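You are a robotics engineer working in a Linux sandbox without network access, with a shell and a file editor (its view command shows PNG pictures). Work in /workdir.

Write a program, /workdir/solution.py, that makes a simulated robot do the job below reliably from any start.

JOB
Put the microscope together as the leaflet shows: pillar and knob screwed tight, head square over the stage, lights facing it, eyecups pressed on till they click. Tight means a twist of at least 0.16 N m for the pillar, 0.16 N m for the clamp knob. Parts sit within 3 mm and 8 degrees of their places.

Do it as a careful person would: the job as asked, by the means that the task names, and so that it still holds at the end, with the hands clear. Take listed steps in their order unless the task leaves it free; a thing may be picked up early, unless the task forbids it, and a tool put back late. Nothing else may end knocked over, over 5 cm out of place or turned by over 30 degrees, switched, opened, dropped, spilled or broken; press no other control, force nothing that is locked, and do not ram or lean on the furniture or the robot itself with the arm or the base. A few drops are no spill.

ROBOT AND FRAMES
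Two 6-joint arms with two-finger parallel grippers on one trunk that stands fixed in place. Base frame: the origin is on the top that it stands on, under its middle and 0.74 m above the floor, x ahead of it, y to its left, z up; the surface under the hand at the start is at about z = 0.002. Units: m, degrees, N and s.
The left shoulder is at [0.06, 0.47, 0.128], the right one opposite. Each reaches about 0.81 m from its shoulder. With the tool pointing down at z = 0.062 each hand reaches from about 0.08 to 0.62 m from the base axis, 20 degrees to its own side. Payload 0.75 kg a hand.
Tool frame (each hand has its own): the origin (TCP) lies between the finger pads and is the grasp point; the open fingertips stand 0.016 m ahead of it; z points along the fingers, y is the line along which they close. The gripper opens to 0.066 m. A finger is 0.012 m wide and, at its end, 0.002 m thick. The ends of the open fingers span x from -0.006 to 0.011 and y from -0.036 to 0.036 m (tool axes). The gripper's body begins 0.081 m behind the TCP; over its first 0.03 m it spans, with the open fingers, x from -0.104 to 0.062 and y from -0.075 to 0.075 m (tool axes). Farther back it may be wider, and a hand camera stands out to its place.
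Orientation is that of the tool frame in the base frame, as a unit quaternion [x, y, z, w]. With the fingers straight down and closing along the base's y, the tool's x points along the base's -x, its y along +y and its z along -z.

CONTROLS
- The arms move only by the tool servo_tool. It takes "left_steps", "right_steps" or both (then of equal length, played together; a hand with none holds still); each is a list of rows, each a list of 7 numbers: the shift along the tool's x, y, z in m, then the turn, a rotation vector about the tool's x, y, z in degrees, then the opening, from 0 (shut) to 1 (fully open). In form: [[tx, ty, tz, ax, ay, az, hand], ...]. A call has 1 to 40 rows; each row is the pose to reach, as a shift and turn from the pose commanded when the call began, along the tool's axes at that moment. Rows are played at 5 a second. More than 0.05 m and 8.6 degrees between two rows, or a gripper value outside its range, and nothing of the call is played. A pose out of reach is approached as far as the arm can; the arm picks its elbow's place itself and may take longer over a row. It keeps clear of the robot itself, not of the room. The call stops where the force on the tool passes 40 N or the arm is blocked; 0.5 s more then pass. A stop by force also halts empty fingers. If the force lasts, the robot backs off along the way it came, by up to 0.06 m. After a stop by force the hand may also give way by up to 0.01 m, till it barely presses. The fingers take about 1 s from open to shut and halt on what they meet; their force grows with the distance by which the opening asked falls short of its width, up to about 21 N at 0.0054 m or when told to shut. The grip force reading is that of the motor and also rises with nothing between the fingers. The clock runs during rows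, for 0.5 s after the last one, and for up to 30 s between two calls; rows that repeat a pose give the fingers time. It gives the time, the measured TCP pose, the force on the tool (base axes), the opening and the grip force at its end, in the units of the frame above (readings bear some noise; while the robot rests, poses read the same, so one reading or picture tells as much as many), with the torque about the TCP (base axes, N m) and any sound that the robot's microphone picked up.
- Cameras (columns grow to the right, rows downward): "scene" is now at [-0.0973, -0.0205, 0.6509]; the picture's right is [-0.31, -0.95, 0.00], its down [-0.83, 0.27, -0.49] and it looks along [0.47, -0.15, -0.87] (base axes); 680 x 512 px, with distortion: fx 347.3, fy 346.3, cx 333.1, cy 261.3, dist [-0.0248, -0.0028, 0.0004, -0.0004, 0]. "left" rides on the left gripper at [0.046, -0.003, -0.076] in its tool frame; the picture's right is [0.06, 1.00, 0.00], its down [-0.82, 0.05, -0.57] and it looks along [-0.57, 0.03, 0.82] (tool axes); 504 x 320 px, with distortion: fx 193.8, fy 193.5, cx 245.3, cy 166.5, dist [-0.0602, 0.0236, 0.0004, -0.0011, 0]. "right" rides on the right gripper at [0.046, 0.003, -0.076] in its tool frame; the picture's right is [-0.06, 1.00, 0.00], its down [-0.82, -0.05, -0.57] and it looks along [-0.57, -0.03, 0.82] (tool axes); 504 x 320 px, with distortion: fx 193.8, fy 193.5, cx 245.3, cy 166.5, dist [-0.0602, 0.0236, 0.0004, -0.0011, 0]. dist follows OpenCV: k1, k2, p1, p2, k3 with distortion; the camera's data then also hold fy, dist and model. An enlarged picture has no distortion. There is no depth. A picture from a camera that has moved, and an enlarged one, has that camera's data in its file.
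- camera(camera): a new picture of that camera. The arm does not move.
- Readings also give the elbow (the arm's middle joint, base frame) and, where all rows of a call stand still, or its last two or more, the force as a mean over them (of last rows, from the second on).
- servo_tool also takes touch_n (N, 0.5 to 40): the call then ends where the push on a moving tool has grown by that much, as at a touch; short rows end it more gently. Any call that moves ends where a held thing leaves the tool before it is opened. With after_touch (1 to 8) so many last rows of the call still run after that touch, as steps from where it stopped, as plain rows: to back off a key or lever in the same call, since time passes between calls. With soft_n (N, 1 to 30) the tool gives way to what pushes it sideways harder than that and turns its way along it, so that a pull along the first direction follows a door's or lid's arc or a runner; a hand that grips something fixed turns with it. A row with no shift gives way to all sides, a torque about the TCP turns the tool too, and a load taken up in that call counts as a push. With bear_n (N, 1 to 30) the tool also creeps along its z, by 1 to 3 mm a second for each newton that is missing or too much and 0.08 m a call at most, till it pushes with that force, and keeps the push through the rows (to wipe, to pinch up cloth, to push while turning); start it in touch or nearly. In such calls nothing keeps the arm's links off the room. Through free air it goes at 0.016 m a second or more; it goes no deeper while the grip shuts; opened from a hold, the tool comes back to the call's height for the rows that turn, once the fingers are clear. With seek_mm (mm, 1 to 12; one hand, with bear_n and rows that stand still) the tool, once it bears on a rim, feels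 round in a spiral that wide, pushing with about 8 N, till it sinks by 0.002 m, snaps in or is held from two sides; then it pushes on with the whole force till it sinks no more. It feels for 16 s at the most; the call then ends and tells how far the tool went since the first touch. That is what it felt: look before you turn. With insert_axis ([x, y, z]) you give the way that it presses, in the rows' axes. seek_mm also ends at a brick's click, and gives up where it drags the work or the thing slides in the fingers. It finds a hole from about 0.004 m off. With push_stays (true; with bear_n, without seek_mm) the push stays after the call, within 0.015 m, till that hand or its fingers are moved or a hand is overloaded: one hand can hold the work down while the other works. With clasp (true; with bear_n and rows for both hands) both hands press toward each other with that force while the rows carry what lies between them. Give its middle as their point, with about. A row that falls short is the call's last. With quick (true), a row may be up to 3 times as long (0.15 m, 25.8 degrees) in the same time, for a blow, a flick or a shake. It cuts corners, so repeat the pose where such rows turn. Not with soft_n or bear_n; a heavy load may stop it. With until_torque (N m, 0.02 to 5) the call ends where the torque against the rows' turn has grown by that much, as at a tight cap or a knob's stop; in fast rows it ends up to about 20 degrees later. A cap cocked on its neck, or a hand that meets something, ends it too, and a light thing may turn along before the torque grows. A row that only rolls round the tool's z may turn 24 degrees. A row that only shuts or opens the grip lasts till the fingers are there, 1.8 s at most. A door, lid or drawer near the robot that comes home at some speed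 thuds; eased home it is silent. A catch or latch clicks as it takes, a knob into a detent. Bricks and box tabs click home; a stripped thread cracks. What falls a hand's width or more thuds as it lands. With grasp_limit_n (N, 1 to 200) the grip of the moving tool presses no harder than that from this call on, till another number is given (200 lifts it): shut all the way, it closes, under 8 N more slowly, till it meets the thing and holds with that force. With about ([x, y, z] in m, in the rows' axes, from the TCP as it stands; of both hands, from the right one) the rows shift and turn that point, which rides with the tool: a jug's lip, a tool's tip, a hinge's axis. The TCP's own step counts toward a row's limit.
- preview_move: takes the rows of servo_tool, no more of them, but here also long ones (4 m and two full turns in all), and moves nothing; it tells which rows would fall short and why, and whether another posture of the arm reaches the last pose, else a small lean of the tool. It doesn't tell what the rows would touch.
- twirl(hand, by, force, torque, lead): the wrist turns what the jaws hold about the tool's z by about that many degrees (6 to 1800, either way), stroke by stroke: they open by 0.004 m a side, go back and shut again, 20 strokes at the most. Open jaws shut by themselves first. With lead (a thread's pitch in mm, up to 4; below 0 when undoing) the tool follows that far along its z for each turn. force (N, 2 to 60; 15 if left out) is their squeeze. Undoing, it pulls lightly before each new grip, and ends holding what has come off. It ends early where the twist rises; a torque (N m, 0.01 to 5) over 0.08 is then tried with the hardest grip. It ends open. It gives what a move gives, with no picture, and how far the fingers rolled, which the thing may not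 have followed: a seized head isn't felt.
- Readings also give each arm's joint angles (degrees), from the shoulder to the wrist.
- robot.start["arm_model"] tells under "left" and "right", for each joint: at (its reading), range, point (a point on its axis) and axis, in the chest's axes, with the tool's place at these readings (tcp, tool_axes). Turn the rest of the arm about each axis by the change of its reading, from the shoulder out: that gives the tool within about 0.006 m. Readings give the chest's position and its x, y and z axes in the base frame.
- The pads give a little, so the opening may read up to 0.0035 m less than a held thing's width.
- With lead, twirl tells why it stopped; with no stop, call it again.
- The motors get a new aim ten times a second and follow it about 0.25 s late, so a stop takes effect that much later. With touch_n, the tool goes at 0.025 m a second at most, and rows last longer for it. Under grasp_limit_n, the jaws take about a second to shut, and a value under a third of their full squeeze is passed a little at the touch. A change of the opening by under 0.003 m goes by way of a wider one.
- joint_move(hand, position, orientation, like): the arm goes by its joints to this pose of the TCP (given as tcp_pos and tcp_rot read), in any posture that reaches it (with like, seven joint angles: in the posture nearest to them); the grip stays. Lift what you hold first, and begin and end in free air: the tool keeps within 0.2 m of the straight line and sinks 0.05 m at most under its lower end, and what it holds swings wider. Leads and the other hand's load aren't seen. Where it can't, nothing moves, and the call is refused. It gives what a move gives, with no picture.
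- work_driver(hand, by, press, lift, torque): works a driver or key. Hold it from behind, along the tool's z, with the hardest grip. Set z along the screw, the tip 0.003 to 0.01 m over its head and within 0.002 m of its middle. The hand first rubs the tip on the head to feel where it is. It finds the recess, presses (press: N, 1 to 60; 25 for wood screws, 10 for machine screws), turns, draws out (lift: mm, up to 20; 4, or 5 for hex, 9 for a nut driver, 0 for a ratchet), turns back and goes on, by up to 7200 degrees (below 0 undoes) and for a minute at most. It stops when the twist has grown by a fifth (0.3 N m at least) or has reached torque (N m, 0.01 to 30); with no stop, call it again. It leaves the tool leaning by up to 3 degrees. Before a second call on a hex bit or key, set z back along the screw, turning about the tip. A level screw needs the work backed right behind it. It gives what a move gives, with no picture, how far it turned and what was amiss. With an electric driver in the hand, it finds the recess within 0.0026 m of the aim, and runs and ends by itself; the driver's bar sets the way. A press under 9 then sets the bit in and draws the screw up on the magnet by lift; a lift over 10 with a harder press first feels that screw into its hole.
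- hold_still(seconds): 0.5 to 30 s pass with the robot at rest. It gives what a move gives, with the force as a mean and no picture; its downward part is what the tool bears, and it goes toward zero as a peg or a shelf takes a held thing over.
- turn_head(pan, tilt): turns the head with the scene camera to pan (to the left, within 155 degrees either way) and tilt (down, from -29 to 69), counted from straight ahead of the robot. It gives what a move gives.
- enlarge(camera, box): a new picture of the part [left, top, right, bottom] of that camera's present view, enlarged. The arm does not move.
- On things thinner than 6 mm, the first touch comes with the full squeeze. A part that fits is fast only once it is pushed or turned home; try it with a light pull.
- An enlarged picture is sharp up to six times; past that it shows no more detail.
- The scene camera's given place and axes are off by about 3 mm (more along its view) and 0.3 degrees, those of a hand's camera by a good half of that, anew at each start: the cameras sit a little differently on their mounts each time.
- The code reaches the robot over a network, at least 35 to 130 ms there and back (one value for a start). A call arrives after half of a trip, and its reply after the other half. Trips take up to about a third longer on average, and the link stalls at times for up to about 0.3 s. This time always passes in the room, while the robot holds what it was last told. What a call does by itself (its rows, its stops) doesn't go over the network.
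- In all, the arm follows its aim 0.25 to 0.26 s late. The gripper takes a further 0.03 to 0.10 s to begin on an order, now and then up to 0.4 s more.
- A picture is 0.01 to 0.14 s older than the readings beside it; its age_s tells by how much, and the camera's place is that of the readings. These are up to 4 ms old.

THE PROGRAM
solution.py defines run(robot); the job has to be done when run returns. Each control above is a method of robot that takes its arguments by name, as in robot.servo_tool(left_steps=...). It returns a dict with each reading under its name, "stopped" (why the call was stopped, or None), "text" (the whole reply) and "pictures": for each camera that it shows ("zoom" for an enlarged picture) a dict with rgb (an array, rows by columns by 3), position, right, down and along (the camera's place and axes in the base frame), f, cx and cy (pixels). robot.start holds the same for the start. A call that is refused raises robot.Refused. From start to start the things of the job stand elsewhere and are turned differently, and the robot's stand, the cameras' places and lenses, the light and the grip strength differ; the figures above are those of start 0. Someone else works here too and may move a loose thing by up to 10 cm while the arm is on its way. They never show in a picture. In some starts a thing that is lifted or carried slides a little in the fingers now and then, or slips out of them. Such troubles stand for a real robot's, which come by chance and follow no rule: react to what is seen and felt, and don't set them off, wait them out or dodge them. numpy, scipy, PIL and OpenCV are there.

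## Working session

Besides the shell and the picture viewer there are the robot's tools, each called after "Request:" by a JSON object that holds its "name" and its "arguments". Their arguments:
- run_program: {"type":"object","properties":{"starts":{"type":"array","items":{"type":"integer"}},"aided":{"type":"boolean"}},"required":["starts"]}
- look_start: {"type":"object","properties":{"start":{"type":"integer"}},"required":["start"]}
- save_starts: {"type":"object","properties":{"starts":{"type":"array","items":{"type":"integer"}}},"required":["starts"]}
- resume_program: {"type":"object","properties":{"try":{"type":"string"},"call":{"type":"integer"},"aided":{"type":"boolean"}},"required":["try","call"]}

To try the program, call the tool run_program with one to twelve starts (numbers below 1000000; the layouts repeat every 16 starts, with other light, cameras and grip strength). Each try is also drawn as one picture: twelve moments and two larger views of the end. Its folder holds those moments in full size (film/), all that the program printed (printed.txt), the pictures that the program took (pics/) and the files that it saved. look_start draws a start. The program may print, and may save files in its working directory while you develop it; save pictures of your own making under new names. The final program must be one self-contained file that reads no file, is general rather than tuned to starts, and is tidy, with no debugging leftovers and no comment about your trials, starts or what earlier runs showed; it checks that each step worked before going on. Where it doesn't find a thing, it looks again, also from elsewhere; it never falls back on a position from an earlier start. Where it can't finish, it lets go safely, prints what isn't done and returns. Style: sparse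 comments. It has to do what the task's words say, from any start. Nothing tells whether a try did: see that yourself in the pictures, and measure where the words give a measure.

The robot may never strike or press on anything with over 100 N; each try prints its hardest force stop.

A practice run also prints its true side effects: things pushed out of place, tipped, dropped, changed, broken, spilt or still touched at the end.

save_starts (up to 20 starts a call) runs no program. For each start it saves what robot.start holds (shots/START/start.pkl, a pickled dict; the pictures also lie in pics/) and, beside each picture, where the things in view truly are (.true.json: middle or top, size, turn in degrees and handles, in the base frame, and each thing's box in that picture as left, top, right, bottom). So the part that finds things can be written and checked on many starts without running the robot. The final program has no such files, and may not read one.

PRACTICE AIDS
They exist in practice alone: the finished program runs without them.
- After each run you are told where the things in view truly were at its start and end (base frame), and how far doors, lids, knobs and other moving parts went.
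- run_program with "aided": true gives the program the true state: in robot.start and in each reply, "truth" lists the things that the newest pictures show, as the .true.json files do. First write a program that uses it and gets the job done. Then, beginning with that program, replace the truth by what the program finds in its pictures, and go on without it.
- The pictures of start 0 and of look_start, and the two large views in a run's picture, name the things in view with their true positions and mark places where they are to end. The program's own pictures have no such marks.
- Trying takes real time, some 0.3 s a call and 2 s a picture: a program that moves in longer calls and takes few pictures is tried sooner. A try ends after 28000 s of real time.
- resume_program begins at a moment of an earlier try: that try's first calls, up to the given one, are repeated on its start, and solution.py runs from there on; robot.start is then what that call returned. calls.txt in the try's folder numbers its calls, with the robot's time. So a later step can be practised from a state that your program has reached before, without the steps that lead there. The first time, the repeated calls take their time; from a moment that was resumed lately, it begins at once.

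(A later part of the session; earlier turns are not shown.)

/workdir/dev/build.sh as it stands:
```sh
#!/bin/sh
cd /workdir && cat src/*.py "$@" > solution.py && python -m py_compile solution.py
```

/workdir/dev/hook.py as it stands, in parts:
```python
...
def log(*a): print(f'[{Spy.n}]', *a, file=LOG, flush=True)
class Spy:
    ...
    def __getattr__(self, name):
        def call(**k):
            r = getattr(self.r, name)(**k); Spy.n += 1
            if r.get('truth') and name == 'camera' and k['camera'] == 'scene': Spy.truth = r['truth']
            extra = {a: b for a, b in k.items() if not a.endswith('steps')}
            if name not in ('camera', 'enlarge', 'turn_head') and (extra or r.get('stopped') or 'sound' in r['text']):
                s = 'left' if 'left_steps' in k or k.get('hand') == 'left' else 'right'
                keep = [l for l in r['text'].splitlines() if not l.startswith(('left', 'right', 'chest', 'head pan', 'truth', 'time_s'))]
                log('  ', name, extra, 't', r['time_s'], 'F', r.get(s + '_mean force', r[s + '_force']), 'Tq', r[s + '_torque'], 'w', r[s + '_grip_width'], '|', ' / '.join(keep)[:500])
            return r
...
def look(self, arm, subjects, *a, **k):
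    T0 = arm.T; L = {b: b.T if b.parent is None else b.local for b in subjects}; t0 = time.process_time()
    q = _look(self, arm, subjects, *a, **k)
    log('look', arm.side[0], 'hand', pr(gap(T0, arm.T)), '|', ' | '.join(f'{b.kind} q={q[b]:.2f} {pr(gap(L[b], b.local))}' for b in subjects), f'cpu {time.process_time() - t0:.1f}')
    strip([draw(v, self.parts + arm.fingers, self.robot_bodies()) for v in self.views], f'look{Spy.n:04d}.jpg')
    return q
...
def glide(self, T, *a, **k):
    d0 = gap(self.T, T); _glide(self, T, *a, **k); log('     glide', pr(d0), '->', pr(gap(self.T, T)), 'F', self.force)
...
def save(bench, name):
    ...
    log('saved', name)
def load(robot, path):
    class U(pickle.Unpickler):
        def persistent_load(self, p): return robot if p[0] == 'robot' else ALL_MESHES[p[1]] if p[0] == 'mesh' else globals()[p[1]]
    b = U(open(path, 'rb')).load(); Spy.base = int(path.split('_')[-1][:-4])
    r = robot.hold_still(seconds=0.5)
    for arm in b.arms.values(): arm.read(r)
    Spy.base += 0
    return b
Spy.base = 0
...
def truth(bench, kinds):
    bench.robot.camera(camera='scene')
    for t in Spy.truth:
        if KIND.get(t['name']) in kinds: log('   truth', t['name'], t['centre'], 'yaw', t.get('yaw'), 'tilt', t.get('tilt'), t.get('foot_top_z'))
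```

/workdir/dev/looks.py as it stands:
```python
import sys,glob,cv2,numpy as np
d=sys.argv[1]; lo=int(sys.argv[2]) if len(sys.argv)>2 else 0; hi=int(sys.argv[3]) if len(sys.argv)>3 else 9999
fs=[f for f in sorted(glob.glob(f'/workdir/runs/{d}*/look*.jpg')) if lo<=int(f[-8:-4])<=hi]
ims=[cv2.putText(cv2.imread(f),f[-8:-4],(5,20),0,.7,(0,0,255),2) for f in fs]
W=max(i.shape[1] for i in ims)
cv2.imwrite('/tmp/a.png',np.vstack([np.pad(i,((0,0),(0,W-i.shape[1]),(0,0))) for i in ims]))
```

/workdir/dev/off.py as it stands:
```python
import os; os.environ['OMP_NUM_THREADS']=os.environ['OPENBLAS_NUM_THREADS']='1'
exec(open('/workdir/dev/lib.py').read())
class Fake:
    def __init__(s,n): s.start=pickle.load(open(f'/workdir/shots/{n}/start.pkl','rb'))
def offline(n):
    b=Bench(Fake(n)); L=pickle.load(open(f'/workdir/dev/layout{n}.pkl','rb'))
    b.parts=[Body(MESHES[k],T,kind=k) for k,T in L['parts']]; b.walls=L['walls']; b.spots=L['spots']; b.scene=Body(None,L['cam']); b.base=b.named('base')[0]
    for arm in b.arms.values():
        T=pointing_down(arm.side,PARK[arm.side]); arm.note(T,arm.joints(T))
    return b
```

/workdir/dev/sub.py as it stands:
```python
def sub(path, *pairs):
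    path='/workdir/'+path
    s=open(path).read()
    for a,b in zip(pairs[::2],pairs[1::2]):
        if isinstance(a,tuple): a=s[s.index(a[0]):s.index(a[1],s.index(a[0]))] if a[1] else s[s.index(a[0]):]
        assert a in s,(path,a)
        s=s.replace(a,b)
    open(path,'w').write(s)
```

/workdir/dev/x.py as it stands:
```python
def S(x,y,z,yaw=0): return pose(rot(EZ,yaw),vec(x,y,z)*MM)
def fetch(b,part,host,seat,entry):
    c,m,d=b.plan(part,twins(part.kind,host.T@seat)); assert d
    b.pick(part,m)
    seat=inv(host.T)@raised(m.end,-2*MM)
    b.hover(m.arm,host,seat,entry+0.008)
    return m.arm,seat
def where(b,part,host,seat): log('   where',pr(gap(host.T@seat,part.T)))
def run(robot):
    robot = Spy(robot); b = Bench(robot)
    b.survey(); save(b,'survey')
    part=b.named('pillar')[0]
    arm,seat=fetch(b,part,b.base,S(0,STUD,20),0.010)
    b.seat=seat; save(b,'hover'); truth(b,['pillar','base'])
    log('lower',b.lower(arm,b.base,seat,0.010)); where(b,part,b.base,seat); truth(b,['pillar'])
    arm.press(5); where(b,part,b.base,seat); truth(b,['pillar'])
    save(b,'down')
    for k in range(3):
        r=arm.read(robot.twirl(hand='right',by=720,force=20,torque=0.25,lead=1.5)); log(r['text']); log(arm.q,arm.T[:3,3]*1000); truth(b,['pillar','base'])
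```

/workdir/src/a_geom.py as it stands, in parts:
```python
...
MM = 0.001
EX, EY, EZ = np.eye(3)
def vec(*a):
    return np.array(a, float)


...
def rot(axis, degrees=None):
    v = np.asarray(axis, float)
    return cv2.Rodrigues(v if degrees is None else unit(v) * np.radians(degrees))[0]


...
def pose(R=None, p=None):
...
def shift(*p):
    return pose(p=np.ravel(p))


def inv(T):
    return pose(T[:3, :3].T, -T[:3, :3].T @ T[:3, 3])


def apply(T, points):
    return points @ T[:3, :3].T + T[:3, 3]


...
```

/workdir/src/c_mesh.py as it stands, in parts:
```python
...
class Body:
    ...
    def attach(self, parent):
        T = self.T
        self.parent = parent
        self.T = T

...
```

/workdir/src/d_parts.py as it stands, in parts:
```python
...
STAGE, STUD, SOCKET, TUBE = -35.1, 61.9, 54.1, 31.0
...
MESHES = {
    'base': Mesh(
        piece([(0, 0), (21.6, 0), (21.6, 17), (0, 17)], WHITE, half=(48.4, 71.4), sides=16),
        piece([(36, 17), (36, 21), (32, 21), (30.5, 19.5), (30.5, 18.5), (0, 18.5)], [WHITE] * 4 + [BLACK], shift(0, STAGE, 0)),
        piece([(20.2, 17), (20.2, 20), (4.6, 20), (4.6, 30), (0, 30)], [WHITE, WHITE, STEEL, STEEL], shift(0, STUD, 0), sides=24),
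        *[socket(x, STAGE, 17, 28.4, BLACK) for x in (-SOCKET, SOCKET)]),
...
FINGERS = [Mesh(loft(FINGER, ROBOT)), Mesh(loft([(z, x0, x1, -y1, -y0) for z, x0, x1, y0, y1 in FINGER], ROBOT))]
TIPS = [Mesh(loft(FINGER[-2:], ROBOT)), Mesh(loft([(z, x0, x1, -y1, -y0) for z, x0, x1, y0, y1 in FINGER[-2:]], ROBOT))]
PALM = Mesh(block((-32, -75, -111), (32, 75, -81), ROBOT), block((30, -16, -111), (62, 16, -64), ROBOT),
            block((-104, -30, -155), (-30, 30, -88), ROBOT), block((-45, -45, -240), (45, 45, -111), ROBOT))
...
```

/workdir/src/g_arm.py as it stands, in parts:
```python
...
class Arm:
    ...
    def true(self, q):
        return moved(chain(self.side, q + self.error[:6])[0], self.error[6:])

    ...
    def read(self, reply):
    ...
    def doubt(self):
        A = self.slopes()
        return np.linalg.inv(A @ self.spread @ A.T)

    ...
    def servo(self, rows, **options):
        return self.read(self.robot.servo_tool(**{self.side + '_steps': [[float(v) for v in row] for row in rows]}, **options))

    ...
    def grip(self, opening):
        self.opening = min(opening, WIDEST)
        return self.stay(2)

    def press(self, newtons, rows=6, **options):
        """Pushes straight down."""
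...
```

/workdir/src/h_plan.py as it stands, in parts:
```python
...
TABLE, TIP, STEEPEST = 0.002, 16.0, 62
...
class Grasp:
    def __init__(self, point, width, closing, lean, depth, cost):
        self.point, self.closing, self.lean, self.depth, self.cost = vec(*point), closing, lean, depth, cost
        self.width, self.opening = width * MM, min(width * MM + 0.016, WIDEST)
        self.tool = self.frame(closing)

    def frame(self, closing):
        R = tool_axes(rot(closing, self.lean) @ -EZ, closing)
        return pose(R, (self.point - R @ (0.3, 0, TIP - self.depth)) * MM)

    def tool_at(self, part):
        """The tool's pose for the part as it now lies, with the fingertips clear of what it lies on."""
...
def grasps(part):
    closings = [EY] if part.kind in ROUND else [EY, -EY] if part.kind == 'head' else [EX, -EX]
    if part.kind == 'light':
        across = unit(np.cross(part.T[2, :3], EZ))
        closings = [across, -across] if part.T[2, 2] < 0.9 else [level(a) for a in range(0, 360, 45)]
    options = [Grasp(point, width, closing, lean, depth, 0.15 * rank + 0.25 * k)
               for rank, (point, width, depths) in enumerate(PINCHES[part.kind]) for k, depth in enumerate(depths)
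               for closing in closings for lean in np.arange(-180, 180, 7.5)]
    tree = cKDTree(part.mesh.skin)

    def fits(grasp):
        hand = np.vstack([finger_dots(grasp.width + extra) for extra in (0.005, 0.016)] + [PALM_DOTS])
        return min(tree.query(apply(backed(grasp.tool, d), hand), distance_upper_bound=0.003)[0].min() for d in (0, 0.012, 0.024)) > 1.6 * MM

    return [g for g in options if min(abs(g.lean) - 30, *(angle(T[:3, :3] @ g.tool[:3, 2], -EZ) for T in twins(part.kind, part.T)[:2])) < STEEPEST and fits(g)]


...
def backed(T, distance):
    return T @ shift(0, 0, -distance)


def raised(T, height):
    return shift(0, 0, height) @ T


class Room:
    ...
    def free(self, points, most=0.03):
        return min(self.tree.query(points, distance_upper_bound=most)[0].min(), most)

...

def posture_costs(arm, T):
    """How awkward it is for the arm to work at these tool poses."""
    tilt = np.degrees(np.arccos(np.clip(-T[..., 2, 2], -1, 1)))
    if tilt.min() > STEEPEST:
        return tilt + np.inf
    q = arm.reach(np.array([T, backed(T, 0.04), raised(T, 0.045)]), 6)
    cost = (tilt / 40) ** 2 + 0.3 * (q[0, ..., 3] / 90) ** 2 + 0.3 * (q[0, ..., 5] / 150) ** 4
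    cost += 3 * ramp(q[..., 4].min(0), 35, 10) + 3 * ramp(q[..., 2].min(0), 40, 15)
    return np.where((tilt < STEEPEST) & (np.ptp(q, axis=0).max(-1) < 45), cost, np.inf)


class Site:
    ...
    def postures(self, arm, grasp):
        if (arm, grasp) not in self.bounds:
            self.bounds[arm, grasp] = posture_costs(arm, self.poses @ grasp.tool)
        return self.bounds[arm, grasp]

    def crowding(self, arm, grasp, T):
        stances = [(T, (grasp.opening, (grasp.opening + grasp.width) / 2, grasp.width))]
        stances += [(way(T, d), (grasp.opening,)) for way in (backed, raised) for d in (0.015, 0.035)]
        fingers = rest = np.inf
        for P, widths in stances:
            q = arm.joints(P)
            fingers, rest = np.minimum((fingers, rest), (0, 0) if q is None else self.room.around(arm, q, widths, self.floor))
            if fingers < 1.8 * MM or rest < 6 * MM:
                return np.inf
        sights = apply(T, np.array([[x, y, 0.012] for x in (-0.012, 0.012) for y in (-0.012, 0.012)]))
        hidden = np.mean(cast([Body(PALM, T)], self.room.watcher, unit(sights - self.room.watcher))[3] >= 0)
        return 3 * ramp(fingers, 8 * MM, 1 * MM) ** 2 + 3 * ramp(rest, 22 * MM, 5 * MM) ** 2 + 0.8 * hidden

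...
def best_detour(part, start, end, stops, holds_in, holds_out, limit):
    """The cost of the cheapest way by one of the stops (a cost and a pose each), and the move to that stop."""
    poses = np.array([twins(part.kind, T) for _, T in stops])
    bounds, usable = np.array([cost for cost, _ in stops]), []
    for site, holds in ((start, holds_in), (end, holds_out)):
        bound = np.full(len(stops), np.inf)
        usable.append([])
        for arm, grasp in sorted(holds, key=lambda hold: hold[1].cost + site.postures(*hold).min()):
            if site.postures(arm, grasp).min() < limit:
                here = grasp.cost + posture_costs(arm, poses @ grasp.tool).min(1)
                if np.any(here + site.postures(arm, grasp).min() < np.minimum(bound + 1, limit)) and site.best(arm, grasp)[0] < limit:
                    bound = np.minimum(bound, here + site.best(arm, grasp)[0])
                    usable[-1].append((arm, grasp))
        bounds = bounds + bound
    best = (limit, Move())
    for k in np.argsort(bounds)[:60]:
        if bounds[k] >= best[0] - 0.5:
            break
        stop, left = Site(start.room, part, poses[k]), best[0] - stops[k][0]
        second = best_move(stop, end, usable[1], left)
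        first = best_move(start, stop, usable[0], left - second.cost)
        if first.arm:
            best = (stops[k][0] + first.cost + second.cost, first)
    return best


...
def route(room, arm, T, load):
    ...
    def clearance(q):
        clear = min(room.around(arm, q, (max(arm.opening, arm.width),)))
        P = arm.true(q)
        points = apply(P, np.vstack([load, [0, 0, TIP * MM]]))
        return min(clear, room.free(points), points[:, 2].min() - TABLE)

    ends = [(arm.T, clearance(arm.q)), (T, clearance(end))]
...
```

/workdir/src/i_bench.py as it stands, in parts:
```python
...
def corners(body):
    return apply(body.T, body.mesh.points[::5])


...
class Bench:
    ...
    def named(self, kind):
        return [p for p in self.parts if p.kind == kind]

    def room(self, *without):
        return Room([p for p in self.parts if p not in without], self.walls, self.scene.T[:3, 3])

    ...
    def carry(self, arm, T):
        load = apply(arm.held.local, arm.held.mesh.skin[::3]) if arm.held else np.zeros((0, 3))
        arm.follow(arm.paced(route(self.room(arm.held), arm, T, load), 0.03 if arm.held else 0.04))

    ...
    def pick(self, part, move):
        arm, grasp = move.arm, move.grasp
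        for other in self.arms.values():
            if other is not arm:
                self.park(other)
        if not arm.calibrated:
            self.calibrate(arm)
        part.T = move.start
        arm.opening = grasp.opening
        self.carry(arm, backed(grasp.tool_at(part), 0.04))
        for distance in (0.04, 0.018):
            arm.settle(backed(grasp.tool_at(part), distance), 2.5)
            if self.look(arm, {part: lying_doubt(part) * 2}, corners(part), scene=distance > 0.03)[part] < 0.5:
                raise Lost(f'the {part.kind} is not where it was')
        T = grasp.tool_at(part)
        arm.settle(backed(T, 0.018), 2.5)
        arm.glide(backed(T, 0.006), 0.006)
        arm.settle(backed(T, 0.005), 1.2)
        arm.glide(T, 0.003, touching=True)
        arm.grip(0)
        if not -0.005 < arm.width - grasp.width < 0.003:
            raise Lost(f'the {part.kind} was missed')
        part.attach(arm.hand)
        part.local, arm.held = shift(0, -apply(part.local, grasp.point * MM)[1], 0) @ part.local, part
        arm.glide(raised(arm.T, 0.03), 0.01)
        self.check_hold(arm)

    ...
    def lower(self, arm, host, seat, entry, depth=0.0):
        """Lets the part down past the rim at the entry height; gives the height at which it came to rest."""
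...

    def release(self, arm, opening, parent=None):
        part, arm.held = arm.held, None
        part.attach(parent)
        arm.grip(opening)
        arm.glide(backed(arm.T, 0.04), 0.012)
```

Request:
{"name": "run_program", "arguments": {"starts": [12], "aided": true}}

```text
start 12: the program crashed; ended at 37 s after 18 calls; force stops 0; side effects: none; picture: runs/012_start12/film.png
truly, at the start (base frame, m): microscope base middle [0.307, -0.237, 0.019], turned -86.0 degrees; gooseneck light middle [0.154, 0.028, 0.01], turned 48.0 degrees; gooseneck light middle [0.128, -0.177, 0.012], turned 105.0 degrees; stage plate middle [0.108, -0.18, 0.004], turned 108.0 degrees; focus bracket middle [0.284, -0.518, 0.025], turned -98.0 degrees; microscope head middle [0.187, -0.367, 0.054], turned 41.0 degrees; eyepiece middle [0.426, -0.396, 0.022], turned 134.0 degrees; eyepiece middle [0.34, -0.41, 0.022], turned -58.0 degrees; pillar middle [0.426, -0.108, 0.076], turned -140.0 degrees; clamp knob middle [0.158, -0.082, 0.013], turned -100.0 degrees; eyecup middle [0.235, 0.014, 0.012], turned 20.0 degrees; eyecup middle [0.387, -0.001, 0.012], turned -23.0 degrees; keypad middle [0.258, 0.49, 0.015], turned -87.0 degrees; leaflet middle [0.581, 0.37, 0.135], turned -90.0 degrees; display middle [0.258, 0.57, 0.015], turned -94.0 degrees; front shell middle [0.402, 0.62, 0.006], turned -4.0 degrees
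truly, at the end (base frame, m): microscope base middle [0.307, -0.237, 0.019], turned -86.0 degrees; gooseneck light middle [0.154, 0.028, 0.01], turned 48.0 degrees; gooseneck light middle [0.128, -0.177, 0.012], turned 105.0 degrees; stage plate middle [0.108, -0.18, 0.004], turned 108.0 degrees; focus bracket middle [0.284, -0.518, 0.025], turned -98.0 degrees; microscope head middle [0.187, -0.367, 0.054], turned 41.0 degrees; eyepiece middle [0.426, -0.396, 0.022], turned 134.0 degrees; eyepiece middle [0.34, -0.41, 0.022], turned -58.0 degrees; pillar middle [0.426, -0.108, 0.076], turned -140.0 degrees; clamp knob middle [0.158, -0.082, 0.013], turned -100.0 degrees; eyecup middle [0.235, 0.014, 0.012], turned 20.0 degrees; eyecup middle [0.387, -0.001, 0.012], turned -23.0 degrees; display middle [0.258, 0.57, 0.015], turned -94.0 degrees; peg rack middle [0.285, -0.095, 0.013], turned -90.0 degrees; ribbed parts mat middle [0.258, 0.57, 0.008], turned -90.0 degrees; circuit board middle [0.258, 0.652, 0.015], turned -88.0 degrees
Traceback (most recent call last):
  File "solution.py", line 1531, in run
    arm,seat=fetch(b,part,b.base,S(0,STUD,20),0.010)
             ~~~~~^^^^^^^^^^^^^^^^^^^^^^^^^^^^^^^^^^
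  File "solution.py", line 1522, in fetch
    b.pick(part,m)
    ~~~~~~^^^^^^^^
  File "solution.py", line 1383, in pick
    self.carry(arm, backed(grasp.tool_at(part), 0.04))
    ~~~~~~~~~~^^^^^^^^^^^^^^^^^^^^^^^^^^^^^^^^^^^^^^^^
  File "solution.py", line 1257, in carry
    arm.follow(arm.paced(route(self.room(arm.held), arm, T, load), 0.03 if arm.held else 0.04))
                         ~~~~~^^^^^^^^^^^^^^^^^^^^^^^^^^^^^^^^^^^
  File "solution.py", line 1182, in route
    raise Trouble(f'the {arm.side} arm has no clear way')
<run_path>.Trouble: the right arm has no clear way
```

```bash
cd /workdir; cat >> dev/off.py <<'E'
ALL_MESHES = dict(MESHES, palm=PALM, f0=FINGERS[0], f1=FINGERS[1], t0=TIPS[0], t1=TIPS[1])
def load(path):
    class U(pickle.Unpickler):
        def persistent_load(self, p): return None if p[0] == 'robot' else ALL_MESHES[p[1]] if p[0] == 'mesh' else globals()[p[1]]
    return U(open(glob.glob('/workdir/runs/'+path)[0], 'rb')).load()
def S(x,y,z,yaw=0): return pose(rot(EZ,yaw),vec(x,y,z)*MM)
E
cat runs/012_start12/log.txt | cut -c1-250; cat > /tmp/t.py <<'E'
exec(open('/workdir/dev/off.py').read())
b=load('012*/survey*'); p=b.named('pillar')[0]; arm=b.arms['right']
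print(p.T, b.walls[:,0].min())
E
python /tmp/t.py; python dev/looks.py 012; cat /tmp/o1 | tail -2
```

```text
[15] survey base:0.94 rack:0.94 bracket:0.94 pillar:0.93 head:0.92 light:0.96 light:0.95 eyecup:0.95 plate:0.93 eyecup:0.95 knob:0.94 eyepiece:0.89 eyepiece:0.88 cpu 24.7
[15] saved survey
[15] plan pillar at [ 418.7 -103.3   75. ] cost 0.00 direct True right lean 0.0 q [45.6 34.2 66.5  0.2 79.2  7.4] -> [ 38.4   9.1 101.3   0.   69.6   4.3] end [ 363.7 -229.1   24. ] cpu 0.7
[18] calibrate [-0.2 -1.1  0.5  2.8 -1.   3.1] [-2.  -0.7 -1.1] eye [ 43.9   0.6 -74.9] cpu 0.9
[[ 0.12 -0.99  0.    0.42]
 [ 0.99  0.12 -0.   -0.1 ]
 [ 0.    0.    1.    0.  ]
 [ 0.    0.    0.    1.  ]] 0.47090909090909094
6 83s plat(0.16,-0.04) 2.5r8 11s ligh(0.26,0.02) 7.0r-68>(0.33,-0.46) 41s ligh(0.40,-0.05) NONE 5s pill(0.46,0.19) 5.4l45>(0.14,0.06) 3s knob(0.28,0.09) 2.9l15>(0.16,0.04) 6s eyec(0.39,0.07) 3.0l15>(0.16,0.04) 10s
7 60s plat(0.28,0.10) 3.5r15 9s ligh(0.25,0.19) 7.1l82>(0.09,-0.12) 11s ligh(0.31,0.10) NONE 4s eyep(0.41,0.03) 2.2r22 2s eyec(0.47,-0.00) 3.2l-22>(0.14,-0.12) 10s eyec(0.40,0.11) 2.7l15>(0.16,-0.06) 19sTraceback (most recent call last):
  File "/workdir/dev/looks.py", line 5, in <module>
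    W=max(i.shape[1] for i in ims)
ValueError: max() iterable argument is empty
```

```bash
cd /workdir; cat > /tmp/p.py <<'E'
import sys; sys.path.insert(0,'/workdir/dev')
from sub import sub
sub('src/h_plan.py',
'''        P = arm.true(q)
        points = apply(P, np.vstack([load, [0, 0, TIP * MM]]))
        return min(clear, room.free(points), points[:, 2].min() - TABLE)
''','''        P = arm.true(q)
        points = apply(P, np.vstack([load, [0, arm.width / 2, TIP * MM]]))
        return min(clear, room.free(points), points[:, 2].min() - TABLE)
''',
'def __init__(self, point, width, closing, lean, depth, cost):','def __init__(self, mesh, point, width, closing, lean, depth, cost):',
'''        self.tool = self.frame(closing)
''','''        self.tool = self.frame(closing)
        x, _, z = apply(inv(self.tool), mesh.points).T
        self.standoff = max(0.04, 0.03 - z[np.abs(x) < 0.022].min(initial=0))
''',
'Grasp(point, width','Grasp(part.mesh, point, width',
'def posture_costs(arm, T):','def posture_costs(arm, grasp, poses):',
'''    """How awkward it is for the arm to work at these tool poses."""
''','''    """How awkward it is for the arm to hold a part in these poses."""
    T = poses @ grasp.tool
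''',
'[T, backed(T, 0.04), raised(T, 0.045)]','[T, backed(T, grasp.standoff), raised(T, 0.045)]',
'posture_costs(arm, self.poses @ grasp.tool)','posture_costs(arm, grasp, self.poses)','posture_costs(arm, poses @ grasp.tool)','posture_costs(arm, grasp, poses)',
'''for way in (backed, raised) for d in (0.015, 0.035)]''','''for way, far in ((backed, grasp.standoff), (raised, 0.035)) for d in (0.015, far)]''')
sub('src/i_bench.py','self.carry(arm, backed(grasp.tool_at(part), 0.04))','self.carry(arm, backed(grasp.tool_at(part), grasp.standoff))',
'for distance in (0.04, 0.018)','for distance in (grasp.standoff, 0.018)',
'part.local, arm.held = shift(0, -apply(part.local, grasp.point * MM)[1], 0) @ part.local, part','part.local, arm.held, arm.grasp = shift(0, -apply(part.local, grasp.point * MM)[1], 0) @ part.local, part, grasp',
'''    def release(self, arm, opening, parent=None):
        part, arm.held = arm.held, None
        part.attach(parent)
        arm.grip(opening)
        arm.glide(backed(arm.T, 0.04), 0.012)''','''    def release(self, arm, parent=None):
        part, arm.held = arm.held, None
        part.attach(parent)
        arm.grip(arm.grasp.opening)
        arm.glide(backed(arm.T, arm.grasp.standoff), 0.012)''')
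E
python /tmp/p.py; sed -i "s/robot = Spy(robot); b = Bench(robot)/robot = Spy(robot); b = load(robot, '\/workdir\/runs\/012_start12\/survey_15.pkl')/; /b.survey()/d" dev/x.py; dev/build.sh dev/hook.py dev/x.py
```

```text
(no output)
```

Request:
{"name": "resume_program", "arguments": {"try": "012_start12", "call": 15, "aided": true}}

```text
start 12: the program ran to its end; ended at 236 s after 44 calls; force stops 0; side effects: none; picture: runs/013_start12/film.png
truly, at the start (base frame, m): microscope base middle [0.307, -0.237, 0.019], turned -86.0 degrees; gooseneck light middle [0.154, 0.028, 0.01], turned 48.0 degrees; gooseneck light middle [0.128, -0.177, 0.012], turned 105.0 degrees; stage plate middle [0.108, -0.18, 0.004], turned 108.0 degrees; focus bracket middle [0.284, -0.518, 0.025], turned -98.0 degrees; microscope head middle [0.187, -0.367, 0.054], turned 41.0 degrees; eyepiece middle [0.426, -0.396, 0.022], turned 134.0 degrees; eyepiece middle [0.34, -0.41, 0.022], turned -58.0 degrees; pillar middle [0.426, -0.108, 0.076], turned -140.0 degrees; clamp knob middle [0.158, -0.082, 0.013], turned -100.0 degrees; eyecup middle [0.235, 0.014, 0.012], turned 20.0 degrees; eyecup middle [0.387, -0.001, 0.012], turned -23.0 degrees; keypad middle [0.258, 0.49, 0.015], turned -87.0 degrees; leaflet middle [0.581, 0.37, 0.135], turned -90.0 degrees; display middle [0.258, 0.57, 0.015], turned -94.0 degrees; front shell middle [0.402, 0.62, 0.006], turned -4.0 degrees
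truly, at the end (base frame, m): microscope base middle [0.307, -0.237, 0.019], turned -86.0 degrees; gooseneck light middle [0.154, 0.028, 0.01], turned 48.0 degrees; gooseneck light middle [0.128, -0.177, 0.012], turned 105.0 degrees; stage plate middle [0.108, -0.18, 0.004], turned 108.0 degrees; focus bracket middle [0.284, -0.518, 0.025], turned -98.0 degrees; microscope head middle [0.187, -0.367, 0.054], turned 41.0 degrees; eyepiece middle [0.426, -0.396, 0.022], turned 134.0 degrees; eyepiece middle [0.34, -0.41, 0.022], turned -58.0 degrees; pillar middle [0.369, -0.233, 0.098], turned -141.0 degrees; clamp knob middle [0.158, -0.082, 0.013], turned -100.0 degrees; eyecup middle [0.235, 0.014, 0.012], turned 20.0 degrees; eyecup middle [0.387, -0.001, 0.012], turned -23.0 degrees; peg rack middle [0.285, -0.095, 0.013], turned -90.0 degrees; leaflet middle [0.578, -0.198, 0.135], turned -88.0 degrees; display middle [0.258, 0.57, 0.015], turned -94.0 degrees; ribbed parts mat middle [0.258, 0.57, 0.008], turned -90.0 degrees
```

```bash
cd /workdir; cat runs/013_start12/log.txt | cut -c1-330; python dev/looks.py 013
```

```text
[1]    hold_still {'seconds': 0.5} t 31.2 F [1.1, -0.9, 0.86] Tq [0.0, 0.02, -0.07] w 0.0662 | 
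[1] plan pillar at [ 418.7 -103.3   75. ] cost 0.00 direct True right lean 0.0 q [45.6 34.2 66.5  0.2 79.2  7.4] -> [ 38.4   9.1 101.3   0.   69.6   4.3] end [ 363.7 -229.1   24. ] cpu 1.0
[4] calibrate [-0.2 -1.   0.5  2.7 -1.1  3.2] [-2.1 -0.6 -1.1] eye [ 44.    0.6 -75.1] cpu 0.7
[6]      glide [-4.3 -0.3 -2.6] [0.1 0.4 0.5] -> [-0.7 -1.1  5.9] [ 0.2 -0.6  0.2] F [7.8 8.9 2.4]
[7]      glide [-0.7 -1.1  5.9] [ 0.2 -0.6  0.2] -> [ 0.1  1.9 -0.6] [ 0.4  0.2 -0.3] F [8.6 7.9 2.1]
[10] look r hand [-4.5 -0.3 -2.5] [-0.5 -0.1 -0.5] | pillar q=0.93 [-0.2 -1.3 -0.8] [-0.  -0.  -1.6] cpu 0.3
[11]      glide [  4.2   1.  -72.9] [ 0.9  0.2 -1.4] -> [-0.3 -0.4 -4.5] [-0.5  0.2  0.3] F [1.8 0.7 2.9]
[12]      glide [-0.3 -0.4 -4.5] [-0.5  0.2  0.3] -> [-0.7  1.1  2. ] [ 0.3  0.  -0.1] F [-1.2 -1.1  1.1]
[14] look r hand [-0.2  0.  -1.3] [ 0.   0.1 -0. ] | pillar q=0.90 [1.4 1.2 0.2] [ 0.1 -0.1 -1.1] cpu 0.2
[15]      glide [0.7 2.  3.5] [ 0.4 -0.2 -1.1] -> [ 0.7 -1.5 -0.5] [-0.2 -0.2 -0.1] F [-4.  -4.8 -0.8]
[16]      glide [  0.7  -1.4 -12.5] [-0.2 -0.2 -0.1] -> [-0.4  1.2  0.8] [ 0.1  0.  -0. ] F [1.4 0.5 2. ]
[17]      glide [-0.4  1.2 -0.2] [ 0.1  0.  -0. ] -> [ 0.4 -0.9  0.2] [-0.2  0.2  0.1] F [-4.8 -4.  -1.2]
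[18]      glide [ 0.5 -0.9 -4.8] [-0.2  0.2  0.1] -> [-0.3  1.   0.1] [-0.2 -0.2 -0.1] F [0.3 1.  1.6]
[19] grip 0.000 -> 0.0291 cpu 0.0
[20]      glide [ 0.  0. 30.] [0. 0. 0.] -> [0.7 0.7 8.7] [ 0.8 -0.7 -0.2] F [ 0.  -0.6 -5.4]
[22] look r hand [ 0.  -0.1  1.5] [ 0.1 -0.1 -0.1] | pillar q=0.78 [-1.1  0.4 -0.8] [-0.8 -0.1 -0.4] cpu 0.2
[24]      glide [-0.5  0.3 -3.4] [-0.3  0.3 -0.3] -> [ 0.8  1.3 -1. ] [-0.3  0.3  0.2] F [ 1.6  0.7 -0.2]
[27] look r hand [-2.  -0.6 -0.7] [ 0.1 -0.3  0.3] | pillar q=0.83 [ 2.  -0.1 -0.2] [0.1 0.9 1. ] | base q=0.78 [-1.2 -0.8 -0. ] [-0.   0.  -0.1] cpu 0.7
[28]      glide [  2.3   1.4 -12.5] [ 0.2 -0.1  0.7] -> [ 0.2 -0.4 -2.1] [-0.1  0.2  0.3] F [ 0.6  0.1 -0.3]
[31] look r hand [-0.2 -0.3 -0.3] [ 0. -0. -0.] | pillar q=0.77 [-0.  -0.1  0.1] [0.  0.1 0. ] | base q=0.77 [0.1 0.  0. ] [-0.  0. -0.] cpu 0.6
[31] saved hover
[32]    truth microscope base [0.307, -0.237, 0.019] yaw -86.0 tilt 0 [0.002, 0.035]
[32]    truth pillar [0.368, -0.232, 0.118] yaw -141.0 tilt 0 [0.044, 0.192]
[33]      glide [ 0.4 -0.2 -5.7] [-0.   0.2  0.4] -> [-0.1 -0.4  0.9] [ 0.  -0.2 -0.1] F [ 0.4  0.9 -0.2]
[34]      glide [-0.1 -0.4 -7.1] [ 0.  -0.2 -0.1] -> [-1.  -0.3 -0.4] [-0.2  0.1 -0.2] F [ 2.2 -0.2  0. ]
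[35]      glide [-1.  -0.3 -6.4] [-0.2  0.1 -0.2] -> [-1.1  0.1 -4. ] [ 0.1 -0.1  0. ] F [ 0.1 -0.4 10.4]
[35] lower 0.003992541953703167
[35]    where [ 1.  -0.2  4. ] [-0.1  0.1 -0. ]
[36]    truth pillar [0.369, -0.233, 0.103] yaw -141.0 tilt 0 [0.029, 0.177]
[37]    servo_tool {'bear_n': 5, 'insert_axis': [-0.020795230431270732, 0.053708759737066555, 0.9983400860024965]} t 63.9 F [1.98, -0.01, 5.14] Tq [0.09, 0.16, 0.03] w 0.0291 | 
[37]    where [ 0.9 -0.2  4. ] [-0.1  0.1 -0. ]
[38]    truth pillar [0.369, -0.233, 0.103] yaw -141.0 tilt 0 [0.029, 0.177]
[38] saved down
[39]    twirl {'hand': 'right', 'by': 720, 'force': 20, 'torque': 0.25, 'lead': 1.5} t 136.6 F [2.86, 2.46, 0.83] Tq [-0.02, -0.07, -0.04] w 0.066 | fingers rolled: 690.0 / strokes: 5
[39] time_s: 136.6
left_tcp_pos: [0.2462, 0.5787, 0.2992]
left_tcp_rot: [-0.265, 0.964, 0.001, 0.003]
left_force: [0.4, -0.2, 0.2]
left_mean force: [-0.04, 0.19, -0.1]
left_torque: [0.01, 0.0, -0.03]
left_grip_width: 0.0662
left_finger_force: 0.0
left_joint angles: [-30.2, -25.6, 0.0, 101.1, 0.0, 104.2, 0.4]
left_elbow: [-0.0059, 0.4337, 0.4218]
right_tcp_pos: [0.373, -0.2351, 0.1136]
right_tcp_rot: [0.86, 0.51, -0.006, 0.019]
right_force: [2.9, 1.8, 0.8]
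right_mean force: [2.86, 2.46, 0.83]
right_torque: [-0.02, -0.07, -0.04]
right_grip_width: 0.066
right_finger_force: 0.1
right_joint angles: [38.0, 10.2, 0.0, 99.2, -2.3, 71.6, 157.4]
right_elbow: [0.1468, -0.4005, 0.4086]
chest position: [0.0001, -0.0001, 0.128]
chest axes: [[1.0, 0.0, 0.0], [0.0, 1.0, 0.0], [0.0, 0.0, 1.0]]
head pan, tilt: [-21.9, 56.1]
fingers rolled: 690.0
strokes: 5
[39] [ 38.   10.1  99.3  -2.2  71.6 157.3] [ 363.7 -228.9  113.7]
[40]    truth microscope base [0.307, -0.237, 0.019] yaw -86.0 tilt 0 [0.002, 0.035]
[40]    truth pillar [0.369, -0.233, 0.1] yaw -110.0 tilt 0 [0.026, 0.174]
[41]    twirl {'hand': 'right', 'by': 720, 'force': 20, 'torque': 0.25, 'lead': 1.5} t 217.6 F [-1.66, -0.68, -0.33] Tq [0.03, -0.02, -0.05] w 0.066 | fingers rolled: 376.0 / strokes: 5 / stopped: the twist at the wrist rose to the torque asked for
[41] time_s: 217.6
left_tcp_pos: [0.2462, 0.5787, 0.2992]
left_tcp_rot: [-0.265, 0.964, 0.001, 0.003]
left_force: [0.2, 0.7, 0.4]
left_mean force: [-0.11, -0.04, 0.09]
left_torque: [-0.01, 0.02, 0.0]
left_grip_width: 0.0662
left_finger_force: 0.0
left_joint angles: [-30.2, -25.6, 0.0, 101.1, 0.0, 104.2, 0.4]
left_elbow: [-0.0059, 0.4337, 0.4218]
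right_tcp_pos: [0.3693, -0.2364, 0.1075]
right_tcp_rot: [0.038, 0.999, -0.01, -0.001]
right_force: [-1.5, -0.7, -0.5]
right_mean force: [-1.66, -0.68, -0.33]
right_torque: [0.03, -0.02, -0.05]
right_grip_width: 0.066
right_finger_force: 0.1
right_joint angles: [37.5, 9.9, 0.0, 100.8, -0.8, 70.2, 42.1]
right_elbow: [0.1455, -0.4036, 0.4153]
chest position: [0.0001, -0.0001, 0.128]
chest axes: [[1.0, 0.0, 0.0], [0.0, 1.0, 0.0], [0.0, 0.0, 1.0]]
head pan, tilt: [-21.9, 56.1]
fingers rolled: 376.0
strokes: 5
stopped: the twist at the wrist rose to the torque asked for
[41] [ 37.5   9.7 101.   -0.9  70.1  42.1] [ 360.2 -230.3  107.8]
[42]    truth microscope base [0.307, -0.237, 0.019] yaw -86.0 tilt 0 [0.002, 0.035]
[42]    truth pillar [0.369, -0.233, 0.098] yaw -137.0 tilt 0 [0.024, 0.172]
[43]    twirl {'hand': 'right', 'by': 720, 'force': 20, 'torque': 0.25, 'lead': 1.5} t 235.9 F [-2.28, -1.42, -0.27] Tq [-0.01, -0.07, -0.07] w 0.066 | fingers rolled: 12.0 / strokes: 2 / stopped: the twist at the wrist rose to the torque asked for
[43] time_s: 235.9
left_tcp_pos: [0.2462, 0.5787, 0.2992]
left_tcp_rot: [-0.265, 0.964, 0.001, 0.003]
left_force: [0.2, -0.4, 0.2]
left_mean force: [-0.02, -0.06, 0.29]
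left_torque: [0.0, 0.01, 0.0]
left_grip_width: 0.0662
left_finger_force: 0.0
left_joint angles: [-30.2, -25.6, 0.0, 101.1, 0.0, 104.2, 0.4]
left_elbow: [-0.0059, 0.4337, 0.4218]
right_tcp_pos: [0.3679, -0.2356, 0.1078]
right_tcp_rot: [0.136, 0.991, -0.014, -0.002]
right_force: [-2.4, -2.1, -1.1]
right_mean force: [-2.28, -1.42, -0.27]
right_torque: [-0.01, -0.07, -0.07]
right_grip_width: 0.066
right_finger_force: 0.1
right_joint angles: [37.8, 10.0, 0.0, 100.7, -1.0, 70.7, 53.6]
right_elbow: [0.1486, -0.4038, 0.4128]
chest position: [0.0001, -0.0001, 0.128]
chest axes: [[1.0, 0.0, 0.0], [0.0, 1.0, 0.0], [0.0, 0.0, 1.0]]
head pan, tilt: [-21.9, 56.1]
fingers rolled: 12.0
strokes: 2
stopped: the twist at the wrist rose to the torque asked for
[43] [ 37.8   9.9 100.7  -1.   70.7  53.7] [ 358.7 -229.5  108. ]
[44]    truth microscope base [0.307, -0.237, 0.019] yaw -86.0 tilt 0 [0.002, 0.035]
[44]    truth pillar [0.369, -0.233, 0.098] yaw -141.0 tilt 0 [0.024, 0.172]
```

```bash
cd /workdir; tail -3 runs/013_start12/calls.txt; ls runs/013_start12; cat > /tmp/p.py <<'E'
import sys; sys.path.insert(0,'/workdir/dev')
from sub import sub
sub('dev/hook.py',"def load(robot, path):","def load(robot, path, call=None):","Spy.base = int(path.split('_')[-1][:-4])","Spy.base = call or int(path.split('_')[-1][:-4])","    Spy.base += 0\n","",
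 "open(path, 'rb')","open(__import__('glob').glob('/workdir/runs/' + path)[0], 'rb')","int(path.split('_')[-1][:-4])","int(__import__('glob').glob('/workdir/runs/' + path)[0].split('_')[-1][:-4])",
 "extra = {a: b for","extra = {a: np.round(b, 2).tolist() if isinstance(b, list) else b for")
sub('dev/x.py',('def run',None),'''def inspect(b,arm,part,host,seat):
    b.look(arm,{part:doubt(3,4)},corners(part)); where(b,part,host,seat); truth(b,[part.kind])
def run(robot):
    robot = Spy(robot); b = load(robot, '013*/down*', 59)
    arm=b.arms['right']; part=arm.held; arm.aim=arm.q
    arm.held=None; part.attach(b.base); part.local=S(0,STUD,21)
    arm.grip(0)
    for k in range(8):
        r=arm.servo([[0,0,0,0,0,1.5,0]]*4); log(arm.q[5],r['right_torque']); truth(b,['pillar','base'])
        if abs(r['right_torque'][2])>0.42: break
    arm.grip(0.05); arm.aim=arm.q
    arm.glide(backed(arm.T,0.1))
    inspect(b,arm,part,b.base,S(0,STUD,20)); save(b,'pillar')
    part=b.named('bracket')[0]
    arm,seat=fetch(b,part,b.base,S(0,STAGE,115),0.053)
    b.seat=seat; save(b,'hover'); truth(b,['bracket'])
    log('lower',b.lower(arm,b.base,seat,0.053)); where(b,part,b.base,seat); truth(b,['bracket'])
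    arm.press(5); where(b,part,b.base,seat); inspect(b,arm,part,b.base,seat)
    save(b,'down')
''')
E
python /tmp/p.py; dev/build.sh dev/hook.py dev/x.py
```

```text
57 217.6 s camera
58 235.9 s twirl
59 236.0 s camera
calls.txt
down_53.pkl
film
film.png
hover_46.pkl
log.txt
look0010.jpg
look0014.jpg
look0022.jpg
look0027.jpg
look0031.jpg
pics
printed.txt
solution.py
```

Request:
{"name": "resume_program", "arguments": {"try": "013_start12", "call": 59, "aided": true}}

```text
start 12: the program ran to its end; ended at 303 s after 58 calls; force stops 0; side effects: ms bracket is still touched; picture: runs/014_start12/film.png
truly, at the start (base frame, m): microscope base middle [0.307, -0.237, 0.019], turned -86.0 degrees; gooseneck light middle [0.154, 0.028, 0.01], turned 48.0 degrees; gooseneck light middle [0.128, -0.177, 0.012], turned 105.0 degrees; stage plate middle [0.108, -0.18, 0.004], turned 108.0 degrees; focus bracket middle [0.284, -0.518, 0.025], turned -98.0 degrees; microscope head middle [0.187, -0.367, 0.054], turned 41.0 degrees; eyepiece middle [0.426, -0.396, 0.022], turned 134.0 degrees; eyepiece middle [0.34, -0.41, 0.022], turned -58.0 degrees; pillar middle [0.426, -0.108, 0.076], turned -140.0 degrees; clamp knob middle [0.158, -0.082, 0.013], turned -100.0 degrees; eyecup middle [0.235, 0.014, 0.012], turned 20.0 degrees; eyecup middle [0.387, -0.001, 0.012], turned -23.0 degrees; keypad middle [0.258, 0.49, 0.015], turned -87.0 degrees; leaflet middle [0.581, 0.37, 0.135], turned -90.0 degrees; display middle [0.258, 0.57, 0.015], turned -94.0 degrees; front shell middle [0.402, 0.62, 0.006], turned -4.0 degrees
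truly, at the end (base frame, m): microscope base middle [0.308, -0.238, 0.019], turned -87.0 degrees; gooseneck light middle [0.154, 0.028, 0.01], turned 48.0 degrees; gooseneck light middle [0.128, -0.177, 0.012], turned 105.0 degrees; stage plate middle [0.108, -0.18, 0.004], turned 108.0 degrees; focus bracket middle [0.314, -0.237, 0.141], turned -87.0 degrees; microscope head middle [0.187, -0.367, 0.054], turned 41.0 degrees; eyepiece middle [0.426, -0.396, 0.022], turned 134.0 degrees; eyepiece middle [0.34, -0.41, 0.022], turned -58.0 degrees; pillar middle [0.37, -0.235, 0.098], turned -142.0 degrees; clamp knob middle [0.158, -0.082, 0.013], turned -100.0 degrees; eyecup middle [0.235, 0.014, 0.012], turned 20.0 degrees; eyecup middle [0.387, -0.001, 0.012], turned -23.0 degrees; peg rack middle [0.285, -0.095, 0.013], turned -90.0 degrees; leaflet middle [0.578, -0.198, 0.135], turned -88.0 degrees; display middle [0.258, 0.57, 0.015], turned -94.0 degrees; ribbed parts mat middle [0.258, 0.57, 0.008], turned -90.0 degrees
```

```bash
cd /workdir; cat runs/014_start12/log.txt | cut -c1-330; python dev/looks.py 014
```

```text
[1]    hold_still {'seconds': 0.5} t 251.4 F [-1.0, -0.66, 0.06] Tq [0.01, -0.06, -0.08] w 0.0662 | 
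[2] grip 0.000 -> 0.0289 cpu 0.0
[3] -18.483333779845164 [0.05, -0.13, 0.31]
[4]    truth microscope base [0.308, -0.238, 0.019] yaw -87.0 tilt 0 [0.002, 0.035]
[4]    truth pillar [0.37, -0.235, 0.098] yaw -139.0 tilt 0 [0.024, 0.172]
[5] -16.883042527703683 [0.07, -0.14, 0.34]
[6]    truth microscope base [0.308, -0.238, 0.019] yaw -87.0 tilt 0 [0.002, 0.035]
[6]    truth pillar [0.37, -0.235, 0.098] yaw -140.0 tilt 0 [0.024, 0.172]
[7] -15.230350048796401 [0.06, -0.03, 0.38]
[8]    truth microscope base [0.308, -0.238, 0.019] yaw -87.0 tilt 0 [0.002, 0.035]
[8]    truth pillar [0.37, -0.235, 0.098] yaw -142.0 tilt 0 [0.024, 0.172]
[9] -13.85786978028854 [0.06, -0.08, 0.49]
[10]    truth microscope base [0.308, -0.238, 0.019] yaw -87.0 tilt 0 [0.002, 0.035]
[10]    truth pillar [0.37, -0.235, 0.098] yaw -142.0 tilt 0 [0.024, 0.172]
[11] grip 0.050 -> 0.0499 cpu 0.0
[12]      glide [ -0.1  -1.9 100. ] [0. 0. 0.] -> [-0.2  1.4  1.6] [ 0.4 -0.2  0.6] F [ 0.4  0.1 -4.4]
[15] look r hand [-0.8 -0.1  1.1] [ 0.1 -0.1  0.1] | pillar q=0.87 [ 1.3 -0.5  0.1] [0.  0.1 0.4] cpu 0.7
[15]    where [-0.4 -1.4  1.1] [ 0.1 -0.   0.4]
[16]    truth pillar [0.37, -0.235, 0.098] yaw -142.0 tilt 0 [0.024, 0.172]
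[16] saved pillar
[16] plan bracket at [ 280.2 -514.6   23. ] cost 0.00 direct True right lean 0.0 q [-10.   -4.1 134.6  -3.   51.7  -6. ] -> [39.9  5.1 97.9 -2.3 79.1 32.4] end [ 265.9 -236.8  119. ] cpu 0.5
[20] look r hand [-5.1 -1.7 -0.2] [-0.   0.7  0. ] | bracket q=0.93 [-2.1 -0.3 -0.3] [ 0.1  0.  -0.3] cpu 0.3
[21]      glide [  1.2   0.5 -21. ] [-0.3 -0.3  0. ] -> [ 0.9 -1.6 -0.7] [-0.1  0.  -0.5] F [ 0.8 -1.4  2.6]
[23] look r hand [ 0.5  0.3 -0. ] [ 0.1  0.  -0.1] | bracket q=0.92 [0.9 0.1 0.1] [ 0.  -0.  -0.1] cpu 0.3
[24]      glide [  1.3  -2.  -12.5] [-0.1 -0.  -0.5] -> [0.1 1.4 0.7] [-0.1 -0.   0.2] F [0.9 0.3 1.9]
[25]      glide [ 0.1  1.4 -0.3] [-0.1 -0.   0.2] -> [-0.1 -0.5  0.3] [-0.1 -0.  -0.2] F [ 2.5 -0.4  0.6]
[26]      glide [-0.1 -0.5 -4.7] [-0.1 -0.  -0.2] -> [-0.4 -0.1 -1.5] [0.1 0.2 0.1] F [ 0.2 -0.3  2.8]
[27] grip 0.000 -> 0.0318 cpu 0.0
[28]      glide [ 0.  0. 30.] [0. 0. 0.] -> [-0.7 -0.4  0.5] [-0.1 -0.2  0. ] F [-0.4 -0.2 -6.9]
[30] look r hand [0.5 0.2 0.1] [ 0. -0. -0.] | bracket q=0.80 [-0.  -0.3  0.3] [-0.5 -0.4 -0. ] cpu 0.3
[32]      glide [ 1.3 -2.7  2.6] [ 0.4 -0.  -0.2] -> [-0.8  0.8  2.1] [ 0.5 -0.5  0.1] F [-0.1  0.2 -6.1]
[33]      glide [-0.8  0.8  2.1] [ 0.5 -0.5  0.1] -> [ 0.2 -0.8 -0. ] [-0.1 -0.  -0.1] F [ 4.6  3.5 -0.3]
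[36] look r hand [0.5 2.  0.5] [ 0.1 -0.3 -0. ] | bracket q=0.82 [ 0.2 -0.4 -0.1] [ 0.3  0.3 -0.2] | base q=0.83 [-0.1 -0.8  0. ] [-0.  -0.  -0.7] cpu 0.8
[37]      glide [ -0.3  -4.1 -12.3] [ 0.2 -0.  -1. ] -> [-0.1  1.2  0.1] [-0.2  0.2  0.1] F [ 4.4  4.2 -0.7]
[40] look r hand [-0.2 -0.   0. ] [-0.1 -0.1 -0. ] | bracket q=0.81 [ 0.   0.2 -0.2] [-0.2  0.   0.1] | base q=0.83 [ 0. -0.  0.] [-0.  -0.  -0.1] cpu 0.8
[40] saved hover
[41]    truth focus bracket [0.313, -0.238, 0.201] yaw -87.0 tilt 0 [0.178, 0.224]
[42]      glide [ 0.1  1.2 -4.1] [-0.3  0.3  0.1] -> [ 0.9 -0.4 -2.9] [-0.2  0.3  0.1] F [ 0.9 -0.4 -0.8]
[43]      glide [ 0.9 -0.4 -2.9] [-0.2  0.3  0.1] -> [-1.   1.   1.4] [-0.   0.4 -0.3] F [ 0.1  1.  -0.3]
[44]      glide [-1.   1.   1.4] [-0.   0.4 -0.3] -> [ 0.9 -1.5  0.6] [ 0.1 -0.5  0. ] F [-4.6 -4.6 -6.1]
[45]      glide [ 0.9 -1.5  0.6] [ 0.1 -0.5  0. ] -> [-1.  -0.   1.2] [ 0.5 -0.   0. ] F [ 4.3  4.  -1.3]
[46]      glide [-1.  -0.   1.2] [ 0.5 -0.   0. ] -> [-0.3  0.7  0. ] [-0.3  0.   0.1] F [ 4.5  5.7 -0.6]
[47]      glide [-0.3  0.7 -8. ] [-0.3  0.   0.1] -> [ 1.1 -0.6 -2. ] [ 0.1  0.2 -0.2] F [ 0.3  0.1 -0.1]
[48]      glide [  1.1  -0.6 -10. ] [ 0.1  0.2 -0.2] -> [ 1.   0.5 -2.3] [-0.2 -0.1 -0.1] F [1.8 1.7 1.1]
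[49]      glide [  1.    0.5 -10.3] [-0.2 -0.1 -0.1] -> [-0.1  0.5 -3.1] [-0.   0.4  0. ] F [2.6 1.2 0.3]
[50]      glide [ -0.1   0.5 -11.1] [-0.   0.4  0. ] -> [ 0.1  0.6 -2.5] [-0.4  0.5 -0.1] F [ 2.5  0.8 -0.7]
[51]      glide [  0.1   0.6 -10.5] [-0.4  0.5 -0.1] -> [-0.1  0.7 -3.7] [-0.4  0.5 -0.1] F [2.7 1.  1.2]
[52]      glide [ -0.1   0.7 -11.7] [-0.4  0.5 -0.1] -> [-0.3  0.4 -4.4] [-0.3  0.4  0.1] F [ 2.  -0.1  0.5]
[52] lower 0.012848900517242856
[52]    where [ 0.5 -0.1 12.8] [ 0.3 -0.4 -0.1]
[53]    truth focus bracket [0.314, -0.237, 0.153] yaw -87.0 tilt 0 [0.13, 0.176]
[54]    servo_tool {'bear_n': 5, 'insert_axis': [0.01, 0.05, 1.0]} t 301.3 F [1.99, -0.25, 2.89] Tq [-0.24, 0.14, 0.02] w 0.0318 | 
[54]    where [ 0.4 -0.1  0.6] [ 0.3 -0.5 -0.2]
[57] look r hand [ 0.   0.3 -0.1] [ 0. -0.  0.] | bracket q=0.82 [ 0.  -0.1  0.1] [ 0.1  0.  -0.1] cpu 0.8
[57]    where [0.5 0.2 0.4] [ 0.3 -0.5 -0.1]
[58]    truth focus bracket [0.314, -0.237, 0.141] yaw -87.0 tilt 1 [0.118, 0.165]
[58] saved down
```

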